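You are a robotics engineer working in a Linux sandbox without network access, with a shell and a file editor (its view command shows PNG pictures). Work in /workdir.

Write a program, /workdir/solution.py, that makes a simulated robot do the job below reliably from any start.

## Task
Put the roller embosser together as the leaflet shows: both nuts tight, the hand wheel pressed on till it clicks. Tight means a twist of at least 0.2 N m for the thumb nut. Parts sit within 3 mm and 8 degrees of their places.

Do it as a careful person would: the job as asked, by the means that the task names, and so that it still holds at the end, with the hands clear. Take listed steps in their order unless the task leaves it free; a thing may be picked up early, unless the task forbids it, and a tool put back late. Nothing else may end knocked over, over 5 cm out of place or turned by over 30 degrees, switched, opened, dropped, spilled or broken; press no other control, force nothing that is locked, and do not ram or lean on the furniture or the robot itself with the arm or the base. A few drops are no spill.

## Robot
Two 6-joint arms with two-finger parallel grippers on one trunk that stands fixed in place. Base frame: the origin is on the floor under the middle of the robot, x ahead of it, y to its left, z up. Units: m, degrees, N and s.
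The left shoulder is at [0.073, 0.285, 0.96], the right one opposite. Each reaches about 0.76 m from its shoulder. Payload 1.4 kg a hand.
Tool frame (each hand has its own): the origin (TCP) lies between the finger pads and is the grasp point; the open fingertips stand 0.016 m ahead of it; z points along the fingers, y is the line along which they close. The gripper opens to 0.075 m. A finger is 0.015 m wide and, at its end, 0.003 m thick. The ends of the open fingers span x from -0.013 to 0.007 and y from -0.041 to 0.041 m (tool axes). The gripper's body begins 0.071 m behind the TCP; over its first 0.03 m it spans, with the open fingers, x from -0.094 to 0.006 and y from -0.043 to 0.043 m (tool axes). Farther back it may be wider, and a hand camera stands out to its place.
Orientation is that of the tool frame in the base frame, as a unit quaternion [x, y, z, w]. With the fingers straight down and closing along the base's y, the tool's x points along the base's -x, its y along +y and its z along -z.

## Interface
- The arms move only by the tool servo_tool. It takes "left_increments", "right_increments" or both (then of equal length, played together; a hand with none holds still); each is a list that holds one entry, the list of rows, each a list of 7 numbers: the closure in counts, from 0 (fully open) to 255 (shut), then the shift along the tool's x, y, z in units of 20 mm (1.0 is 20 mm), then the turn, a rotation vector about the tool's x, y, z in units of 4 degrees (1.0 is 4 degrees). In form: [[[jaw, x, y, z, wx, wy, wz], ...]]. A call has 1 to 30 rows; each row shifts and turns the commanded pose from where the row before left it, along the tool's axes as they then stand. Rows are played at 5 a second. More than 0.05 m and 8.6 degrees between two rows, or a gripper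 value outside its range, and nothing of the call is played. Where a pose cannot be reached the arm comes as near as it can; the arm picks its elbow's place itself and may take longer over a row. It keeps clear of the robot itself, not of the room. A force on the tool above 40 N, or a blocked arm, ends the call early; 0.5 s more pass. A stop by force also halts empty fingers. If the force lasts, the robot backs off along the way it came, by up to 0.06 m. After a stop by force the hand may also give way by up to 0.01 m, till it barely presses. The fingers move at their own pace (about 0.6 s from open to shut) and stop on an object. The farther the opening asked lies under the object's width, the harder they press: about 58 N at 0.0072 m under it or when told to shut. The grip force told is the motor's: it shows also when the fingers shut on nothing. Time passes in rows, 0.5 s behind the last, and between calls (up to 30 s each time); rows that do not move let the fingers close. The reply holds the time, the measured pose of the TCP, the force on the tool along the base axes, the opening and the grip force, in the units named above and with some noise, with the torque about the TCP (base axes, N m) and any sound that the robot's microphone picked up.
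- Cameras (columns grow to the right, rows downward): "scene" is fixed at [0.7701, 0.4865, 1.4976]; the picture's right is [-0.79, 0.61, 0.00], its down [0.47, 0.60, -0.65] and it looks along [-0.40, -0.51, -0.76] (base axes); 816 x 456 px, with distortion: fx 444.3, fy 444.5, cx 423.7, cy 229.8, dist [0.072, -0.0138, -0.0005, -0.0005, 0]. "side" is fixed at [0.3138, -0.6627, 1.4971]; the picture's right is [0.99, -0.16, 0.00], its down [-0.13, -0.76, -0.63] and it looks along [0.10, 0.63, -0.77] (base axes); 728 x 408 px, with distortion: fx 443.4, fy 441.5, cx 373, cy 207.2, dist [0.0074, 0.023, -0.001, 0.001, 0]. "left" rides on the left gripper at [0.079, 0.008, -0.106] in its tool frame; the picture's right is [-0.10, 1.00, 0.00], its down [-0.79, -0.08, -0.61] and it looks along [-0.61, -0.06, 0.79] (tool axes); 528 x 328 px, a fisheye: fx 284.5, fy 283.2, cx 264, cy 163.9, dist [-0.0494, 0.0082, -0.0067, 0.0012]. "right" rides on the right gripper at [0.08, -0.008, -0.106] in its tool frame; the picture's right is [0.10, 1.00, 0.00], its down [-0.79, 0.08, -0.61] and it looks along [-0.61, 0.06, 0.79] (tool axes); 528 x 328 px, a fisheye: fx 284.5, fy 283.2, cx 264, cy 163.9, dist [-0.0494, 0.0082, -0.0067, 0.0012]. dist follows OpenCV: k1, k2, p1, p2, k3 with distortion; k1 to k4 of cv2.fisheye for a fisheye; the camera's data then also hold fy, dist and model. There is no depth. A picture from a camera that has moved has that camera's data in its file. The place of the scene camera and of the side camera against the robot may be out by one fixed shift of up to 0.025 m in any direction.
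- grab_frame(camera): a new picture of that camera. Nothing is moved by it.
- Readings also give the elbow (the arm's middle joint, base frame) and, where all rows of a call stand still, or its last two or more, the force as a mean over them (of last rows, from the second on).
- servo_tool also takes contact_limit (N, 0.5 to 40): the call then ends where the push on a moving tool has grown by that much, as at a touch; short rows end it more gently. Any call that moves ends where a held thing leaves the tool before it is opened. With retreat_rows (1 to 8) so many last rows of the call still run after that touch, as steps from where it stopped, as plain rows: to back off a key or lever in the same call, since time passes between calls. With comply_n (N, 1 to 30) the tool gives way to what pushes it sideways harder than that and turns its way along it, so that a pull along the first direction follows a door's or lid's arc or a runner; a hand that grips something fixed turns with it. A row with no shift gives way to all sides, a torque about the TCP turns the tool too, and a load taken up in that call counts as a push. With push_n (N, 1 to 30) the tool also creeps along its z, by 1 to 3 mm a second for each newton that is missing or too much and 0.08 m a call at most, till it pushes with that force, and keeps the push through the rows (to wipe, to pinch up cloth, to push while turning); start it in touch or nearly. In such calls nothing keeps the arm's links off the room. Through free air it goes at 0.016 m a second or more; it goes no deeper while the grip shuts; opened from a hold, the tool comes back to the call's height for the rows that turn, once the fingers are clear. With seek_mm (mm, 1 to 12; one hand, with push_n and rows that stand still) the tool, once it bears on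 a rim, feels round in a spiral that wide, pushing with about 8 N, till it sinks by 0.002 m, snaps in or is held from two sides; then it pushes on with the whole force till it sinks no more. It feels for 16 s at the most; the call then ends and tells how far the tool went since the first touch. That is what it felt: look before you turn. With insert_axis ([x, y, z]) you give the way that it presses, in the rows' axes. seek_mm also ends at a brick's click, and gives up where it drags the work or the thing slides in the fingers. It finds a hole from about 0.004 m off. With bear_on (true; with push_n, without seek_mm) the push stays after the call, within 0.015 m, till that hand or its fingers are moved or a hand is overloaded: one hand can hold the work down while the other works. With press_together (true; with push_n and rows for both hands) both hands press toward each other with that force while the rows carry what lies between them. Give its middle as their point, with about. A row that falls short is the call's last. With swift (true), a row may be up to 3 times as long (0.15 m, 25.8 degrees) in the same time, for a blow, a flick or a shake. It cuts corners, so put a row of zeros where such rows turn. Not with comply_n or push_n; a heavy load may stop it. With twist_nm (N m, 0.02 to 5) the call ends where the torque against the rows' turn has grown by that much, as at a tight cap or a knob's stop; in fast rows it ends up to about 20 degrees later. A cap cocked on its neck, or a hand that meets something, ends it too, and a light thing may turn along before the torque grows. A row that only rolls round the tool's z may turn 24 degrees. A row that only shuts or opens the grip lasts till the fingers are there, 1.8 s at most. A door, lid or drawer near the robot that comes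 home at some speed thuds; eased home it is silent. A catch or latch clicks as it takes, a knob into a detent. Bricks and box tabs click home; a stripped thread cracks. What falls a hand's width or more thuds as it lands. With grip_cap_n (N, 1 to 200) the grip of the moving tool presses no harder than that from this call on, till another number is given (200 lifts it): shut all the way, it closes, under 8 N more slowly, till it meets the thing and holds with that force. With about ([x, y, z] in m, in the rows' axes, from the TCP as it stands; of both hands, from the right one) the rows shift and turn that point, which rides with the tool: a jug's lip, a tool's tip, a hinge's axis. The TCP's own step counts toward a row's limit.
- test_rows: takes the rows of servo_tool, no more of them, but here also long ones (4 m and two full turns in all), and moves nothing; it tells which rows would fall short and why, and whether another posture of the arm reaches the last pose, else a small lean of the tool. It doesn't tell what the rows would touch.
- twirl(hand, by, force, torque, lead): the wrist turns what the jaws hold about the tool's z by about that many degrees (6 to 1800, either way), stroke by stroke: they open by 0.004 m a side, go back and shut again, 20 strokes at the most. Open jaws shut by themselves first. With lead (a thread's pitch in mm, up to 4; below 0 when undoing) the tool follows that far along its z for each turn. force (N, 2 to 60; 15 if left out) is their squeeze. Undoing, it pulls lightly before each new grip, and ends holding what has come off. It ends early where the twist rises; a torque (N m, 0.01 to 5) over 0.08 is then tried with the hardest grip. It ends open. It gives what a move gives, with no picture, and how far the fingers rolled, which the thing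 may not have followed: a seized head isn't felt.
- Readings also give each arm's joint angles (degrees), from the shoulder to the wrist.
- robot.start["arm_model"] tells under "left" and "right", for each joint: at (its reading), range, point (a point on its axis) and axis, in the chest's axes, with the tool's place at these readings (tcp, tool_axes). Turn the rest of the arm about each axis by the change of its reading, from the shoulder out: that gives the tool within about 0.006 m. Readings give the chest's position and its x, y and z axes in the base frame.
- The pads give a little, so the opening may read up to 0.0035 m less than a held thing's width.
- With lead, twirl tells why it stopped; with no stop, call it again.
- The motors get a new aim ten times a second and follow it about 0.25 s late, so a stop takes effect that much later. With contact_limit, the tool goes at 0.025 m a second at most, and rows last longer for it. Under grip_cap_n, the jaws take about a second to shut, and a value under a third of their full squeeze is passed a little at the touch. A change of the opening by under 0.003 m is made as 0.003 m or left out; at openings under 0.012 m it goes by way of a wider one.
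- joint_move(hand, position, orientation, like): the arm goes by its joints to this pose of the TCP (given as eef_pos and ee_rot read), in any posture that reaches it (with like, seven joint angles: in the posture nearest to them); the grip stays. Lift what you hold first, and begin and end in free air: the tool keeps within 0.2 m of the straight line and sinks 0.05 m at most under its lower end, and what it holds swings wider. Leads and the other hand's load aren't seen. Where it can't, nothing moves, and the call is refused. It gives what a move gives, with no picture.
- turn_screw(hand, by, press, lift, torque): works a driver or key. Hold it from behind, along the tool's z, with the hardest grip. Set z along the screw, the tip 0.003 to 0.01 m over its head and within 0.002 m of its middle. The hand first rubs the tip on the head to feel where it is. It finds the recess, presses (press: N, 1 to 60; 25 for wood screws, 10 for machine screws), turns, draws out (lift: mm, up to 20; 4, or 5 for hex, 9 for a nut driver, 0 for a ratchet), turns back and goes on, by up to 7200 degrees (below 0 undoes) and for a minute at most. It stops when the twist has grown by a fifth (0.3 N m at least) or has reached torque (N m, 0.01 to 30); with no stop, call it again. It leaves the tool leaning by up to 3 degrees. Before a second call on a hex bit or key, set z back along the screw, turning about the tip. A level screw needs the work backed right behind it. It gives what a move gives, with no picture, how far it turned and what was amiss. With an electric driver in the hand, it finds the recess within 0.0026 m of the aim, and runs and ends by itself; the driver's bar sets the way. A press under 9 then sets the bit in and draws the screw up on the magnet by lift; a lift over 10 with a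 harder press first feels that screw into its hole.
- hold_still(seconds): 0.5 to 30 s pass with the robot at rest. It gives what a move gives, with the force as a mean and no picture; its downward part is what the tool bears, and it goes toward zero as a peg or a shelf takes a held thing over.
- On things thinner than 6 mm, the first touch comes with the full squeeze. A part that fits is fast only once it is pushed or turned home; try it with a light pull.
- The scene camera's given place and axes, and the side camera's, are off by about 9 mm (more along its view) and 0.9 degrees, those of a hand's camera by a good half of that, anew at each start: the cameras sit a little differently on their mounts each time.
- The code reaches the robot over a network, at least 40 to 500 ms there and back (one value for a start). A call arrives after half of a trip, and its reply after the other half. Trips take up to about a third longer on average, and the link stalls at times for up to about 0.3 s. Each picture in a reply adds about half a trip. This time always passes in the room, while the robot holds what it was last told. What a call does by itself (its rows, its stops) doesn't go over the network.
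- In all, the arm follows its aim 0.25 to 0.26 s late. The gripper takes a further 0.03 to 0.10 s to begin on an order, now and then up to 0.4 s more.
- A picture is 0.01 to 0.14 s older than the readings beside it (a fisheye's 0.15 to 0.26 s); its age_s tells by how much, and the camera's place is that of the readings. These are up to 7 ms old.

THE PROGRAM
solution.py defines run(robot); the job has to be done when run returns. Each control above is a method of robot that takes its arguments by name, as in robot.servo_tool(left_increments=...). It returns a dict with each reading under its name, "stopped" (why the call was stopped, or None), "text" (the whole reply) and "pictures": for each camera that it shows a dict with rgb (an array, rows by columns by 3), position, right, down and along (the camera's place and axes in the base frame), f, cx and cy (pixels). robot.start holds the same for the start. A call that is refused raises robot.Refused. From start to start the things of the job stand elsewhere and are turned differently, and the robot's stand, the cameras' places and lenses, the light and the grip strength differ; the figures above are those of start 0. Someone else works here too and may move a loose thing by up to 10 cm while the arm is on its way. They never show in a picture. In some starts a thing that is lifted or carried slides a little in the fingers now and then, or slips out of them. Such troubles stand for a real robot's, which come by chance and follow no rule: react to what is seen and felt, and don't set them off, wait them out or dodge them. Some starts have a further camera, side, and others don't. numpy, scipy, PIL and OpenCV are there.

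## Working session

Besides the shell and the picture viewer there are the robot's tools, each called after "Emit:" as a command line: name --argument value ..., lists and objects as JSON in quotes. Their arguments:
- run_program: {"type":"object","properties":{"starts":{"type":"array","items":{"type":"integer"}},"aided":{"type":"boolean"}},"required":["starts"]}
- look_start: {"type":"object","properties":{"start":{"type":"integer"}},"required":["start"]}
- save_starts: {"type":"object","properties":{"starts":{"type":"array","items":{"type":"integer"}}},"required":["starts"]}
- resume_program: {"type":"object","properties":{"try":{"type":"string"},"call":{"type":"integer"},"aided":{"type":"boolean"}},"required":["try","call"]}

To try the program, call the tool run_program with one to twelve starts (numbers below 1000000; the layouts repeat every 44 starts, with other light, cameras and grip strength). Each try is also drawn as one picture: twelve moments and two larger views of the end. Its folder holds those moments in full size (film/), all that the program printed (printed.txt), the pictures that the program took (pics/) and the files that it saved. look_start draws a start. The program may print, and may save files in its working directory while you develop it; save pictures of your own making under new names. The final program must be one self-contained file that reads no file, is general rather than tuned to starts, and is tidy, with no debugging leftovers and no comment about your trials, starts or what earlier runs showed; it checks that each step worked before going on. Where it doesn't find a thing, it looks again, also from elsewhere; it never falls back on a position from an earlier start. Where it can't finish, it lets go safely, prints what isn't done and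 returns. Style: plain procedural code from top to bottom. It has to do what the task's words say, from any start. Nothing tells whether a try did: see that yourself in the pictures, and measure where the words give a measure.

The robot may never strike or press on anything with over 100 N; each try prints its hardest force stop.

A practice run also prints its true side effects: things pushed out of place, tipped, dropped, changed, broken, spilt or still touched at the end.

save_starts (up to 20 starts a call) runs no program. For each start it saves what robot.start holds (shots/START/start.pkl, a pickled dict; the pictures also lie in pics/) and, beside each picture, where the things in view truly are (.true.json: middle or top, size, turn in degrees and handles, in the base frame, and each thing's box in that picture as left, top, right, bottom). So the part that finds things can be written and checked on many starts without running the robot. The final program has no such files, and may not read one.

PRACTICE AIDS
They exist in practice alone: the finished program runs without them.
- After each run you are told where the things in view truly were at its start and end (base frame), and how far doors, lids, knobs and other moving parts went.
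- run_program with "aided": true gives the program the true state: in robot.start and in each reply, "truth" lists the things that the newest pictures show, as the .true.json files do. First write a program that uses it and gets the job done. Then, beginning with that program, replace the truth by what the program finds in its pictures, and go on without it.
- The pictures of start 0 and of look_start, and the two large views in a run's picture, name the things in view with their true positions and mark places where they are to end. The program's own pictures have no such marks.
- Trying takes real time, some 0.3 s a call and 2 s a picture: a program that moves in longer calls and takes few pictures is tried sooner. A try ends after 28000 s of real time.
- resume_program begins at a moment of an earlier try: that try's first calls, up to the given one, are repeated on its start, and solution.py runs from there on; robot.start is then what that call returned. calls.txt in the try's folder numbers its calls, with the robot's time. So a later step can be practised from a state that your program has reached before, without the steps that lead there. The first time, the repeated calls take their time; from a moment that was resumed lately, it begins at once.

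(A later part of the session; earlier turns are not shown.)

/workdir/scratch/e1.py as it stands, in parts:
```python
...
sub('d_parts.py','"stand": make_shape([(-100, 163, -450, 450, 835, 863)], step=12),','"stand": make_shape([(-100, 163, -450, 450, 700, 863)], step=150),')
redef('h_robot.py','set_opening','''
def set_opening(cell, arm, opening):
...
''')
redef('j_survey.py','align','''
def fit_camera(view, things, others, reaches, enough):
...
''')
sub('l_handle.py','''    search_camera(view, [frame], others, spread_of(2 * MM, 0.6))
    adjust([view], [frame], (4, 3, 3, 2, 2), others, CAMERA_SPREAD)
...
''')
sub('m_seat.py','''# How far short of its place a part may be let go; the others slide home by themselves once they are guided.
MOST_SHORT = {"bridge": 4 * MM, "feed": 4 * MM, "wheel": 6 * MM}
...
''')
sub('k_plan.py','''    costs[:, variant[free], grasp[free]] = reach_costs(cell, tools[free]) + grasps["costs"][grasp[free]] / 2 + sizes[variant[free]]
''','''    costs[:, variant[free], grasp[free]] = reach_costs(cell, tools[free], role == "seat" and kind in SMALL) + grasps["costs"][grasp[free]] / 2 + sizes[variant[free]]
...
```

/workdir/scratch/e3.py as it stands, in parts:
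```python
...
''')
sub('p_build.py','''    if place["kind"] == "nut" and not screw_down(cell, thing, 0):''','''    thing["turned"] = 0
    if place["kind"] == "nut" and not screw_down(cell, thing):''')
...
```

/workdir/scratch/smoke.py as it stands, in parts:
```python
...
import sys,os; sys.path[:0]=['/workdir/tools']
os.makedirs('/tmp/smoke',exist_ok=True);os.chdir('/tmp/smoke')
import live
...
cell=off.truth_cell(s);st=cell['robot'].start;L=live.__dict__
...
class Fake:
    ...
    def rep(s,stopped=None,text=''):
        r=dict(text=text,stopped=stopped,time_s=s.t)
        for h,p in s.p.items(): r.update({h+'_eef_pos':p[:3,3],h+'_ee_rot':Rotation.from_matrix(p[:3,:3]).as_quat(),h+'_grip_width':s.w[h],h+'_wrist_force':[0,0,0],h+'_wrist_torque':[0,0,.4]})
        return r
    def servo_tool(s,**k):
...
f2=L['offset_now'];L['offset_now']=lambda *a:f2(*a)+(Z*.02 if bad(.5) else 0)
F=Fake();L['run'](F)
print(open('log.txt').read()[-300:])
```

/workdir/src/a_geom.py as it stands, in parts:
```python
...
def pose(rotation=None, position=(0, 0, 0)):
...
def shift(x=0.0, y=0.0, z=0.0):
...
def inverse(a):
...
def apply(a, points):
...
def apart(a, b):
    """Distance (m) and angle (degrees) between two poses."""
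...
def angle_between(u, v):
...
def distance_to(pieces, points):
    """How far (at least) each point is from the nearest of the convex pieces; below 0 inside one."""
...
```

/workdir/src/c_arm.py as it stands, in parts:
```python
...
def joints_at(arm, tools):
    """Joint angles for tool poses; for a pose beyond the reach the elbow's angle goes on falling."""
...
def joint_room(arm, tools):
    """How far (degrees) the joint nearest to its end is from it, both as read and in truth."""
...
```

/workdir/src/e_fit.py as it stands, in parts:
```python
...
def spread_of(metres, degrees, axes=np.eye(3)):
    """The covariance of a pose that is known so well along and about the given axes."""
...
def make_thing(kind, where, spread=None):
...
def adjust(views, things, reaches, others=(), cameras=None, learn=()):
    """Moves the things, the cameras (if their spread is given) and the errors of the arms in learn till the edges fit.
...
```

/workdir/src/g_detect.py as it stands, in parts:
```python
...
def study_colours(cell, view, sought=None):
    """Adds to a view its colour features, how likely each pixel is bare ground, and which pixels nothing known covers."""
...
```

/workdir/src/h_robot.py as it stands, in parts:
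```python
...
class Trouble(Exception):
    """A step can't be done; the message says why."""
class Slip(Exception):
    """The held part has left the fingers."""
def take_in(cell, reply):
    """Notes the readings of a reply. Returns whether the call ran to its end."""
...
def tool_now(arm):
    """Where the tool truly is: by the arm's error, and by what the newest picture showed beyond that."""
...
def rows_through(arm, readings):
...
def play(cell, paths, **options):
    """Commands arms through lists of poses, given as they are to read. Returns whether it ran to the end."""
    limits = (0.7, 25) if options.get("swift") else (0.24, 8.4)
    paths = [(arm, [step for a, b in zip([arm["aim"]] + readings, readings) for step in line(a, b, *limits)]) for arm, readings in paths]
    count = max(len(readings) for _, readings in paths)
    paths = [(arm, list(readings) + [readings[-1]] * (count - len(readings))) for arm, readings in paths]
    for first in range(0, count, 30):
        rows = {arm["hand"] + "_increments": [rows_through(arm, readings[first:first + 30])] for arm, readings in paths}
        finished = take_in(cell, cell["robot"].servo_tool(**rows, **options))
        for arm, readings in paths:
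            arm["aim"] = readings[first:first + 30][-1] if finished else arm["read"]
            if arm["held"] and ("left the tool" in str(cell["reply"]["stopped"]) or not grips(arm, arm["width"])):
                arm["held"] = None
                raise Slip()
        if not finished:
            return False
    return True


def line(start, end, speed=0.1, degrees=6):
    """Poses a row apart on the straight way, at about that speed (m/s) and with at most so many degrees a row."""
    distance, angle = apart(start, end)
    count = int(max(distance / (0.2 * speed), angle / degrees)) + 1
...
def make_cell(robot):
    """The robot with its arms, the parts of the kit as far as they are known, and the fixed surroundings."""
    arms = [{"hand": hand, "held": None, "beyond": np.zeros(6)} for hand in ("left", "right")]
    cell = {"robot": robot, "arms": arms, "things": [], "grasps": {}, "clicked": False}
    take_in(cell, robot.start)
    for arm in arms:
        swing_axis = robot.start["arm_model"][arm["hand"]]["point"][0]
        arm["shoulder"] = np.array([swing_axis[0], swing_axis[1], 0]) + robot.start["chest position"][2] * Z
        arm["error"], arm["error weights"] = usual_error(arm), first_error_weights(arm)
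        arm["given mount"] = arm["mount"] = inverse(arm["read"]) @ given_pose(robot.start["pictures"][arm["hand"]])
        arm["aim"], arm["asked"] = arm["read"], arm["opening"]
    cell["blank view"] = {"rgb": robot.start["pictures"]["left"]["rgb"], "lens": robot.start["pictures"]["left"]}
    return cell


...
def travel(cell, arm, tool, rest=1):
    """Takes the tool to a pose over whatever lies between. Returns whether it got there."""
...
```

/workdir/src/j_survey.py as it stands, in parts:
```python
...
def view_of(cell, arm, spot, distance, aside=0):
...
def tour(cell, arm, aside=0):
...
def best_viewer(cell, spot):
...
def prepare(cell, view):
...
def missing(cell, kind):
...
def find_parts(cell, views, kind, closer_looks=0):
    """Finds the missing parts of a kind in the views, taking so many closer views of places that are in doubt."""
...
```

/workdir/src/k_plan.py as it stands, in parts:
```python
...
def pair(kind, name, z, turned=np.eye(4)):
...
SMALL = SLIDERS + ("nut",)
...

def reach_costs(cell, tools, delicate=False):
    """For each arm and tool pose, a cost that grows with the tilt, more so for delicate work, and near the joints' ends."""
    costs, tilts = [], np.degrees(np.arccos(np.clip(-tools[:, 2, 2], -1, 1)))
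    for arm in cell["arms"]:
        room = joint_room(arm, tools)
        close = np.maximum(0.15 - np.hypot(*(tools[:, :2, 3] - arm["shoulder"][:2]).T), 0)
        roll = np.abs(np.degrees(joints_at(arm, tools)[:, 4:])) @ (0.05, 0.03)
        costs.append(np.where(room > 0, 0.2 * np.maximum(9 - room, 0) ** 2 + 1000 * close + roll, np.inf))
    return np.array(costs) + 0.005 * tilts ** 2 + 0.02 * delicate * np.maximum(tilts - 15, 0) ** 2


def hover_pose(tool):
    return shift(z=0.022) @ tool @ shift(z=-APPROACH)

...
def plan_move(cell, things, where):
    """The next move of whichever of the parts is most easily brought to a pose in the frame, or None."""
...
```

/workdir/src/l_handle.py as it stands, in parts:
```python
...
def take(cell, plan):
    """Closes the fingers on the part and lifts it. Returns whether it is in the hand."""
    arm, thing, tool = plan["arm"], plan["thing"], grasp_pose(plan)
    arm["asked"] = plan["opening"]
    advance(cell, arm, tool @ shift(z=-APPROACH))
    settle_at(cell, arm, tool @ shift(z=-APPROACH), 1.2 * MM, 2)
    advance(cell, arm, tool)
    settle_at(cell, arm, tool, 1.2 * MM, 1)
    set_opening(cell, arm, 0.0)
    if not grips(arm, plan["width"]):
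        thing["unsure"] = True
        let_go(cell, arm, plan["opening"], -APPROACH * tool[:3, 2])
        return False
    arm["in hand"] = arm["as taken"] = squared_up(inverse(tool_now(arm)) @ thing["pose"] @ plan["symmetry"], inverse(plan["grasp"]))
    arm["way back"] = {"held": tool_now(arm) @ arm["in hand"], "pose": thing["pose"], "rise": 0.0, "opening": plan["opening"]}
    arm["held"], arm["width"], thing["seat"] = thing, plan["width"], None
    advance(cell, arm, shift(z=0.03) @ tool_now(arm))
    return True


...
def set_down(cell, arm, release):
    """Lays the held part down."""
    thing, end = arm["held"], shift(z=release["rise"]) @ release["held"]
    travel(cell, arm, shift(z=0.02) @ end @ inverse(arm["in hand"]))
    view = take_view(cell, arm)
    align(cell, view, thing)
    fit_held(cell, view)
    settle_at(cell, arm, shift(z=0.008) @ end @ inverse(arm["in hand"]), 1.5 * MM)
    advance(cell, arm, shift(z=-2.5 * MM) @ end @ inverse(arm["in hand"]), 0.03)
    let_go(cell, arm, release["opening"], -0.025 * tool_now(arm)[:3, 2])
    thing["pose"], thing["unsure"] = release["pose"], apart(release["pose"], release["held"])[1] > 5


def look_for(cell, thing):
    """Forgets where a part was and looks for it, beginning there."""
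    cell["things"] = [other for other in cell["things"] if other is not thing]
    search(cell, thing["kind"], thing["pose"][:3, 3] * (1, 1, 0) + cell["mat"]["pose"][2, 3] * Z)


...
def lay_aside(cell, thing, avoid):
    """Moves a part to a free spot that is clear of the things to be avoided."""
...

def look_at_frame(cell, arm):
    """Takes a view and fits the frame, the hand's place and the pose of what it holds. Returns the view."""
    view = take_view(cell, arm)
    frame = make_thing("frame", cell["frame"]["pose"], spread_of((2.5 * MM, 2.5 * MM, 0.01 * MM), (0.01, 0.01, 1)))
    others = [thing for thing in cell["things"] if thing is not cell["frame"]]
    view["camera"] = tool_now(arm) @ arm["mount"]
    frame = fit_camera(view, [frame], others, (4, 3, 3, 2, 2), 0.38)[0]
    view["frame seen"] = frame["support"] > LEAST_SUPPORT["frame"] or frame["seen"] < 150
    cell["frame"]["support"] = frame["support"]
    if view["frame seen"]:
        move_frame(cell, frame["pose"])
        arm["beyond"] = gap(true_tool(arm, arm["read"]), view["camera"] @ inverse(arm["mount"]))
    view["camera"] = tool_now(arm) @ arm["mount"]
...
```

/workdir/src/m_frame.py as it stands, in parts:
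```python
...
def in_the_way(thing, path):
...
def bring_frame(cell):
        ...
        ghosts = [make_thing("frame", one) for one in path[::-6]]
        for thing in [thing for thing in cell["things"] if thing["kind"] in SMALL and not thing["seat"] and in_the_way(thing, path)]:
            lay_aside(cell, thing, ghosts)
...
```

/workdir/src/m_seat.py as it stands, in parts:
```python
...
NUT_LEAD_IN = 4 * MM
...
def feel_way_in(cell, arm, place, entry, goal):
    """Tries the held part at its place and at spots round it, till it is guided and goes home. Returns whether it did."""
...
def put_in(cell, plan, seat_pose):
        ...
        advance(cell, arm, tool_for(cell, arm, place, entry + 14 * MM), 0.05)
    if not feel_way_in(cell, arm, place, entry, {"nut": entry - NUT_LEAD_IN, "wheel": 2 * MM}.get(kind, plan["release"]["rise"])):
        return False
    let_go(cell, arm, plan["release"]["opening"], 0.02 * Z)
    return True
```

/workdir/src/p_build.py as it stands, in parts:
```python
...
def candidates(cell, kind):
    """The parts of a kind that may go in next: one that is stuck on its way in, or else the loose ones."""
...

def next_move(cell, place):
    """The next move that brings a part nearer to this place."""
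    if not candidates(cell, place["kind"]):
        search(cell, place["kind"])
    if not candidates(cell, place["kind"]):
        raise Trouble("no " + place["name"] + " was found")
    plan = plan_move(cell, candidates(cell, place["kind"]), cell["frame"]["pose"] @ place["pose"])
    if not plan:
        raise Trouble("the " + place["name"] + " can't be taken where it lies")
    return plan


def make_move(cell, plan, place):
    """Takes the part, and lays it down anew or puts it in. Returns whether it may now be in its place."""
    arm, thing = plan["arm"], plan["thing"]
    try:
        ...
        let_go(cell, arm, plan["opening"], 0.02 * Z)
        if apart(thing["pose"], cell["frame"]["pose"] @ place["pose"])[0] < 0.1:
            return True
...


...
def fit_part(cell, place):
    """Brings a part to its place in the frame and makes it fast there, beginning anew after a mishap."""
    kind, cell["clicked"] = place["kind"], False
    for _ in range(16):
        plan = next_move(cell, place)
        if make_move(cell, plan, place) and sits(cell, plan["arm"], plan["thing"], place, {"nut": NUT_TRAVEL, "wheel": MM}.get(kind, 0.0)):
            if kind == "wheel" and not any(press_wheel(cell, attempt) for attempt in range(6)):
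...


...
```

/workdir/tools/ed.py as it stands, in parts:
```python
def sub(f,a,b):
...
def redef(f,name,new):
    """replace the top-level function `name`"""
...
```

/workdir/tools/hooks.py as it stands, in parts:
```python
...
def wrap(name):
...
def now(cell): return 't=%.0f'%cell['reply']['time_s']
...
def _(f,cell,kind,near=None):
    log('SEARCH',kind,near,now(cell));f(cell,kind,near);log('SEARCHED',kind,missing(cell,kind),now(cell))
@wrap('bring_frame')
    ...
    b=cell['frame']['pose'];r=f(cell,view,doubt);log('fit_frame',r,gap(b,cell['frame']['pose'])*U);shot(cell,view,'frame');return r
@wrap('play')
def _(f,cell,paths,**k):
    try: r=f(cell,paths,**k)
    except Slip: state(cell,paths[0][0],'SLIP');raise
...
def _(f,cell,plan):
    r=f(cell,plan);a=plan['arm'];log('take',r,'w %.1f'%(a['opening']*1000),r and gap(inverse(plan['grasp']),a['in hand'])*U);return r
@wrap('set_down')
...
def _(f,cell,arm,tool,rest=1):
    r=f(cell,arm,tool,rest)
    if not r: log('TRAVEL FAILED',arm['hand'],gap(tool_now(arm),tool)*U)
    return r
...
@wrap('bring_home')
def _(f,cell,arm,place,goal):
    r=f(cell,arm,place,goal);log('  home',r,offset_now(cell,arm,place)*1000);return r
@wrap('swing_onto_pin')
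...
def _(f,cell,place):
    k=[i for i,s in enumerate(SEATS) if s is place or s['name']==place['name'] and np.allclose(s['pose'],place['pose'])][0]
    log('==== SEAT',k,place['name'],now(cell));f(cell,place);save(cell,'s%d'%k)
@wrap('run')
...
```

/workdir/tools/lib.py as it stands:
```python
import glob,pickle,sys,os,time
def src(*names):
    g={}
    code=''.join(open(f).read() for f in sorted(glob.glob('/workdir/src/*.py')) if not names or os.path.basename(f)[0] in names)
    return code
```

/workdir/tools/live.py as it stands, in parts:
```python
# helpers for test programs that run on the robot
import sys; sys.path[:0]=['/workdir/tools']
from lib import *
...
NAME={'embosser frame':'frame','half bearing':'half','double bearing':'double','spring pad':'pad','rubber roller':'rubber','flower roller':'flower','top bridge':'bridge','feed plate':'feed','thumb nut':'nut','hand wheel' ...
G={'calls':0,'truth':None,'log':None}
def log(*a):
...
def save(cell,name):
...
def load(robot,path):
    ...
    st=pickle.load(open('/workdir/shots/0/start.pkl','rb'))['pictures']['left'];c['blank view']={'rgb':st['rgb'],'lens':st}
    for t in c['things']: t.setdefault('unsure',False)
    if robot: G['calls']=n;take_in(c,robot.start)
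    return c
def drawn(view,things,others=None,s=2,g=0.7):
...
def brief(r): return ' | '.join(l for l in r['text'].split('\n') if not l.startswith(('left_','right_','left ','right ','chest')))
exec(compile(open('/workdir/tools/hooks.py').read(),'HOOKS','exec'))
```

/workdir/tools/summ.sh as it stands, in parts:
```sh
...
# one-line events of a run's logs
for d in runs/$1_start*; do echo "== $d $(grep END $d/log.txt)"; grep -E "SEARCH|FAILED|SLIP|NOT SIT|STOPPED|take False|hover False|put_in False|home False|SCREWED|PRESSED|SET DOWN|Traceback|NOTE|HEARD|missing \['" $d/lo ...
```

```bash
cd /workdir && cat > scratch/e2.py <<'E'
import sys; sys.path.insert(0,'/workdir/tools')
from ed import *
redef('j_survey.py','search','''
def loose_parts(cell):
    return [thing for thing in cell["things"] if thing["kind"] != "frame" and not thing["seat"]]


def forget(cell, thing):
    cell["things"] = [other for other in cell["things"] if other is not thing]


def find_again(cell, views, kind):
    """Finds the missing parts of a kind in the views, and first those that the views show to have been moved."""
    moved = []
    for thing in loose_parts(cell):
        guess = make_thing(thing["kind"], thing["pose"], spread_of(MM, 1))
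        nearest = sorted(views, key=lambda view: apart(view["camera"], thing["pose"])[0])[:3]
        adjust(nearest, [guess], (3, 2, 2), [other for other in cell["things"] if other is not thing])
        if guess["seen"] > 150 and guess["support"] < 0.8 * LEAST_SUPPORT[thing["kind"]]:
            forget(cell, thing)
            moved.append(thing["kind"])
    for view in views:
        study_colours(cell, view)
    for one in COUNTS:
        if one == kind or one in moved:
            find_parts(cell, views, one)


def search(cell, kind, near=None):
    """Looks for a missing part: round the place where it was, then over the whole table, each time from other sides."""
    for aside in (0, 40, -40):
        views = []
        if near is not None:
            views += [prepare(cell, view_of(cell, best_viewer(cell, near), near + offset * Y, 0.3, aside)) for offset in (0.04, -0.04)]
            find_again(cell, views, kind)
        if missing(cell, kind):
            views += [prepare(cell, view) for arm in cell["arms"] if not arm["held"] for view in tour(cell, arm, aside)]
            find_again(cell, views, kind)
        if missing(cell, kind):
            find_parts(cell, views, kind, 4)
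        if not missing(cell, kind):
            return
''')
sub('l_handle.py','''    cell["things"] = [other for other in cell["things"] if other is not thing]
    search(''','''    forget(cell, thing)
    search(''')
sub('h_robot.py','"beyond": np.zeros(6)} for hand','"beyond": np.zeros(6), "shunned": []} for hand')
sub('h_robot.py','''            return True
    return False


def park_joints''','''            return True
    arm["shunned"].append(tool)
    return False


def park_joints''')
redef('k_plan.py','reach_costs','''
def reach_costs(cell, tools, delicate=False):
    """For each arm and tool pose, a cost that grows with the tilt, near the joints' ends and where the arm has failed before."""
    costs, tilts = [], np.degrees(np.arccos(np.clip(-tools[:, 2, 2], -1, 1)))
    for arm in cell["arms"]:
        room = joint_room(arm, tools)
        close = np.maximum(0.15 - np.hypot(*(tools[:, :2, 3] - arm["shoulder"][:2]).T), 0)
        roll = np.abs(np.degrees(joints_at(arm, tools)[:, 4:])) @ (0.05, 0.03)
        failures = sum((np.linalg.norm(tools[:, :2, 3] - one[:2, 3], axis=1) < 0.03) & ((tools[:, :3, :3] * one[:3, :3]).sum((1, 2)) > 2.88)
                       for one in arm["shunned"])
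        costs.append(np.where(room > 0, 0.2 * np.maximum(9 - room, 0) ** 2 + 1000 * close + roll + 25 * failures, np.inf))
    return np.array(costs) + 0.005 * tilts ** 2 + 0.02 * delicate * np.maximum(tilts - 15, 0) ** 2
''')
sub('l_handle.py','''        thing["unsure"] = True
''','''        thing["unsure"] = True
        arm["shunned"].append(tool)
''')
sub('l_handle.py','''    """Lays the held part down."""
    thing, end = arm["held"], shift(z=release["rise"]) @ release["held"]
    travel(cell, arm, shift(z=0.02) @ end @ inverse(arm["in hand"]))
''','''    """Lays the held part down as planned or, if the arm doesn't get there, where it was taken."""
    for release in (release, arm["way back"]):
        thing, end = arm["held"], shift(z=release["rise"]) @ release["held"]
        if travel(cell, arm, shift(z=0.02) @ end @ inverse(arm["in hand"])):
            break
''')
sub('l_handle.py','''def look_at_frame(''','''def make_room(cell, thing):
    """Lays aside the loose part that is nearest to this one, if it is close enough to be in the hand's way."""
    points = apply(thing["pose"], thing["shape"]["points"])
    gaps = [(distance_to(other["shape"]["pieces"], apply(inverse(other["pose"]), points)).min(), other)
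            for other in loose_parts(cell) if other is not thing]
    for room, other in sorted(gaps, key=lambda pair: pair[0])[:1]:
        if room < 0.06:
            lay_aside(cell, other, [make_thing("frame", shift(*thing["pose"][:3, 3]) @ pose(cell["mat"]["pose"][:3, :3]))])


def look_at_frame(''')
sub('m_seat.py','''    if not feel_way_in(cell, arm, place, entry, {"nut": entry - NUT_LEAD_IN, "wheel": 2 * MM}.get(kind, plan["release"]["rise"])):
        return False
''','''    if not feel_way_in(cell, arm, place, entry, {"nut": entry - NUT_LEAD_IN, "wheel": 2 * MM}.get(kind, plan["release"]["rise"])):
        arm["shunned"].append(tool_now(arm))
        return False
''')
redef('p_build.py','next_move','''
def next_move(cell, place):
    """The next move that brings a part nearer to this place. Where there is none, looks again and makes room."""
    for attempt in range(5):
        if not candidates(cell, place["kind"]):
            search(cell, place["kind"])
        things = candidates(cell, place["kind"])
        if not things:
            raise Trouble("no " + place["name"] + " was found")
        plan = plan_move(cell, things, cell["frame"]["pose"] @ place["pose"])
        if plan:
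            return plan
        (make_room if attempt % 2 else look_for)(cell, things[0])
    raise Trouble("the " + place["name"] + " can't be taken where it lies")
''')
sub('p_build.py','''        if apart(thing["pose"], cell["frame"]["pose"] @ place["pose"])[0] < 0.1:''','''        if np.linalg.norm((thing["pose"] - cell["frame"]["pose"] @ place["pose"])[:2, 3]) < 0.03:''')
sub('p_build.py','''    kind, cell["clicked"] = place["kind"], False
''','''    kind, cell["clicked"] = place["kind"], False
    for arm in cell["arms"]:
        arm["shunned"] = []
''')
sub('m_frame.py','''[thing for thing in cell["things"] if thing["kind"] in SMALL and not thing["seat"] and in_the_way(thing, path)]''','''[thing for thing in loose_parts(cell) if thing["kind"] in SMALL and in_the_way(thing, path)]''')
sub('/workdir/tools/hooks.py','''def _(f,cell,arm,place,goal):
    r=f(cell,arm,place,goal);log('  home\'''','''def _(f,cell,arm,place,*a):
    r=f(cell,arm,place,*a);log('  home\'''')
sub('/workdir/tools/hooks.py','''@wrap('play')
def _(f,cell,paths,**k):
    try:''','''DROP={}
def fake_slip(cell,arm,readings):
    """practice only: lets the held part fall after G['drop_in'] rows"""
    rows=[s for a,b in zip([arm['aim']]+readings,readings) for s in line(a,b,.24,8.4)];n=G['drop_in']
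    if n>=len(rows): G['drop_in']-=len(rows);return
    G['drop_in']=None;rows=(rows+rows[-1:])[:n+2];r=rows_through(arm,rows)
    for row in r[n:]: row[0]=float(255*(1-(arm['width']+.014)/.075))
    take_in(cell,cell['robot'].servo_tool(**{arm['hand']+'_increments':[r]}));arm['aim']=rows[-1]
    log('DROPPED',arm['held']['kind'],'at',arm['held']['pose'][:3,3]*1000);G['dropped']=arm['held']['kind'];arm['held']=None
    raise Slip()
def truly(kind): return [((np.array(t['centre'])*1000).round(),t['tilt']) for t in G['truth'] or [] if NAME.get(t['name'])==kind]
@wrap('play')
def _(f,cell,paths,**k):
    if G.get('drop_in') is not None and paths[0][0]['held']: fake_slip(cell,*paths[0])
    try:''')
sub('/workdir/tools/hooks.py','''    r=f(cell,plan);a=plan['arm'];log('take',r''','''    if G.get('may_drop') and np.random.random()<DROP.get(plan['thing']['kind'],0): G['drop_in']=int(np.random.randint(1,11));G['may_drop']=0
    r=f(cell,plan);a=plan['arm'];log('take',r''')
sub('/workdir/tools/hooks.py','''    r=f(cell,arm,tool,rest)
''','''    r=f(cell,arm,tool,rest);G['drop_in']=None
''')
sub('/workdir/tools/hooks.py','''    log('==== SEAT',k''','''    G['may_drop']=1;log('==== SEAT',k''')
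sub('/workdir/tools/hooks.py','''log('SEARCH',kind,near,now(cell));f(cell,kind,near);log('SEARCHED',kind,missing(cell,kind),now(cell))''','''log('SEARCH',kind,near,now(cell));save(cell,'search%d'%G['calls']) if 'frame' in cell else 0;f(cell,kind,near);log('SEARCHED',kind,missing(cell,kind),now(cell),[((t['pose'][:3,3]*1000).round(),round(angle_between(t['pose'][:3,2],Z))) for t in cell['things'][-1:]],'true',[x for x in truly(kind) if near is None or np.linalg.norm(x[0][:2]-near[:2]*1000)<150])''')
open('/workdir/tools/hooks.py','a').write('''@wrap('forget')
def _(f,cell,thing): log('FORGET',thing['kind'],thing['pose'][:3,3]*1000);f(cell,thing)
@wrap('make_room')
def _(f,cell,thing): log('MAKE ROOM');save(cell,'room%d'%G['calls']);f(cell,thing)
''')
sub('/workdir/tools/live.py',"    for t in c['things']: t.setdefault('unsure',False)\n","    for t in c['things']: t.setdefault('unsure',False)\n    for a in c['arms']: a.setdefault('shunned',[])\n")
sub('/workdir/tools/summ.sh','SEARCH|FAILED','DROPPED|FORGET|MAKE ROOM|PLAN.*None|SEARCH|FAILED')
E
python3 scratch/e2.py; export OMP_NUM_THREADS=1 OPENBLAS_NUM_THREADS=1; grep -n "def save" -A6 tools/live.py | head -3; (timeout 500 python3 scratch/smoke.py 5 0.1 1 2>&1 | tail -5) & timeout 500 python3 scratch/smoke.py 12 0.0 2 2>&1 | tail -5; wait
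```

```text
30:def save(cell,name):
31-    c={k:v for k,v in cell.items() if k not in('robot','reply','grasps','blank view')}
32-    sh=[(t,t.pop('shape')) for t in cell['things']+[cell[k] for k in('mat','ground','rests','leaflet')]]
  File "SRC", line 1111, in set_opening
KeyError: 'left_finger_force'

[6] END t=5 cpu 3

  File "SRC", line 1111, in set_opening
KeyError: 'right_finger_force'

[6] END t=5 cpu 3
```

```bash
cd /workdir && sed -i "s/h+'_wrist_force':\[0,0,0\]/h+'_finger_force':50,h+'_wrist_force':[0,0,0]/" scratch/smoke.py; export OMP_NUM_THREADS=1 OPENBLAS_NUM_THREADS=1; sed -i "s#^F=Fake();#if len(sys.argv)>4: L['DROP'].update({k:.5 for k in COUNTS})\nF=Fake();#; s#/tmp/smoke'#/tmp/smoke'+sys.argv[3]#g" scratch/smoke.py; (timeout 550 python3 scratch/smoke.py 5 0.1 1 2>&1 | tail -5) & timeout 550 python3 scratch/smoke.py 12 0.0 2 d 2>&1 | tail -5; wait; grep -c DROPPED /tmp/smoke2/log.txt;  grep "FORGET\|ROOM" /tmp/smoke1/log.txt | head
```

```text
[378] NOTE heard: snap
[378]        lag [-0. -0.  0.  0. -0. -0.] F [0, 0, 0] T [0, 0, 0.4] w 0.066 
[378] PRESSED True t=330
[379] END t=335 cpu 13

[628] NOTE heard: snap
[628]        lag [ 0. -0.  0. -0. -0.  0.] F [0, 0, 0] T [0, 0, 0.4] w 0.066 
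[628] PRESSED True t=533
[629] END t=537 cpu 43

8
[282] FORGET nut [ 583. -314.  745.]
```

```bash
cd /workdir && cat > scratch/sol_drop.py <<'E'
import sys; sys.path.insert(0,'/workdir/tools')
from live import *
DROP.update(half=.2,double=.3,pad=.3,rubber=.5,flower=.5,bridge=.6,nut=.4,feed=.6,wheel=.7)
E
cp scratch/sol_drop.py solution.py
```

```text
(no output)
```

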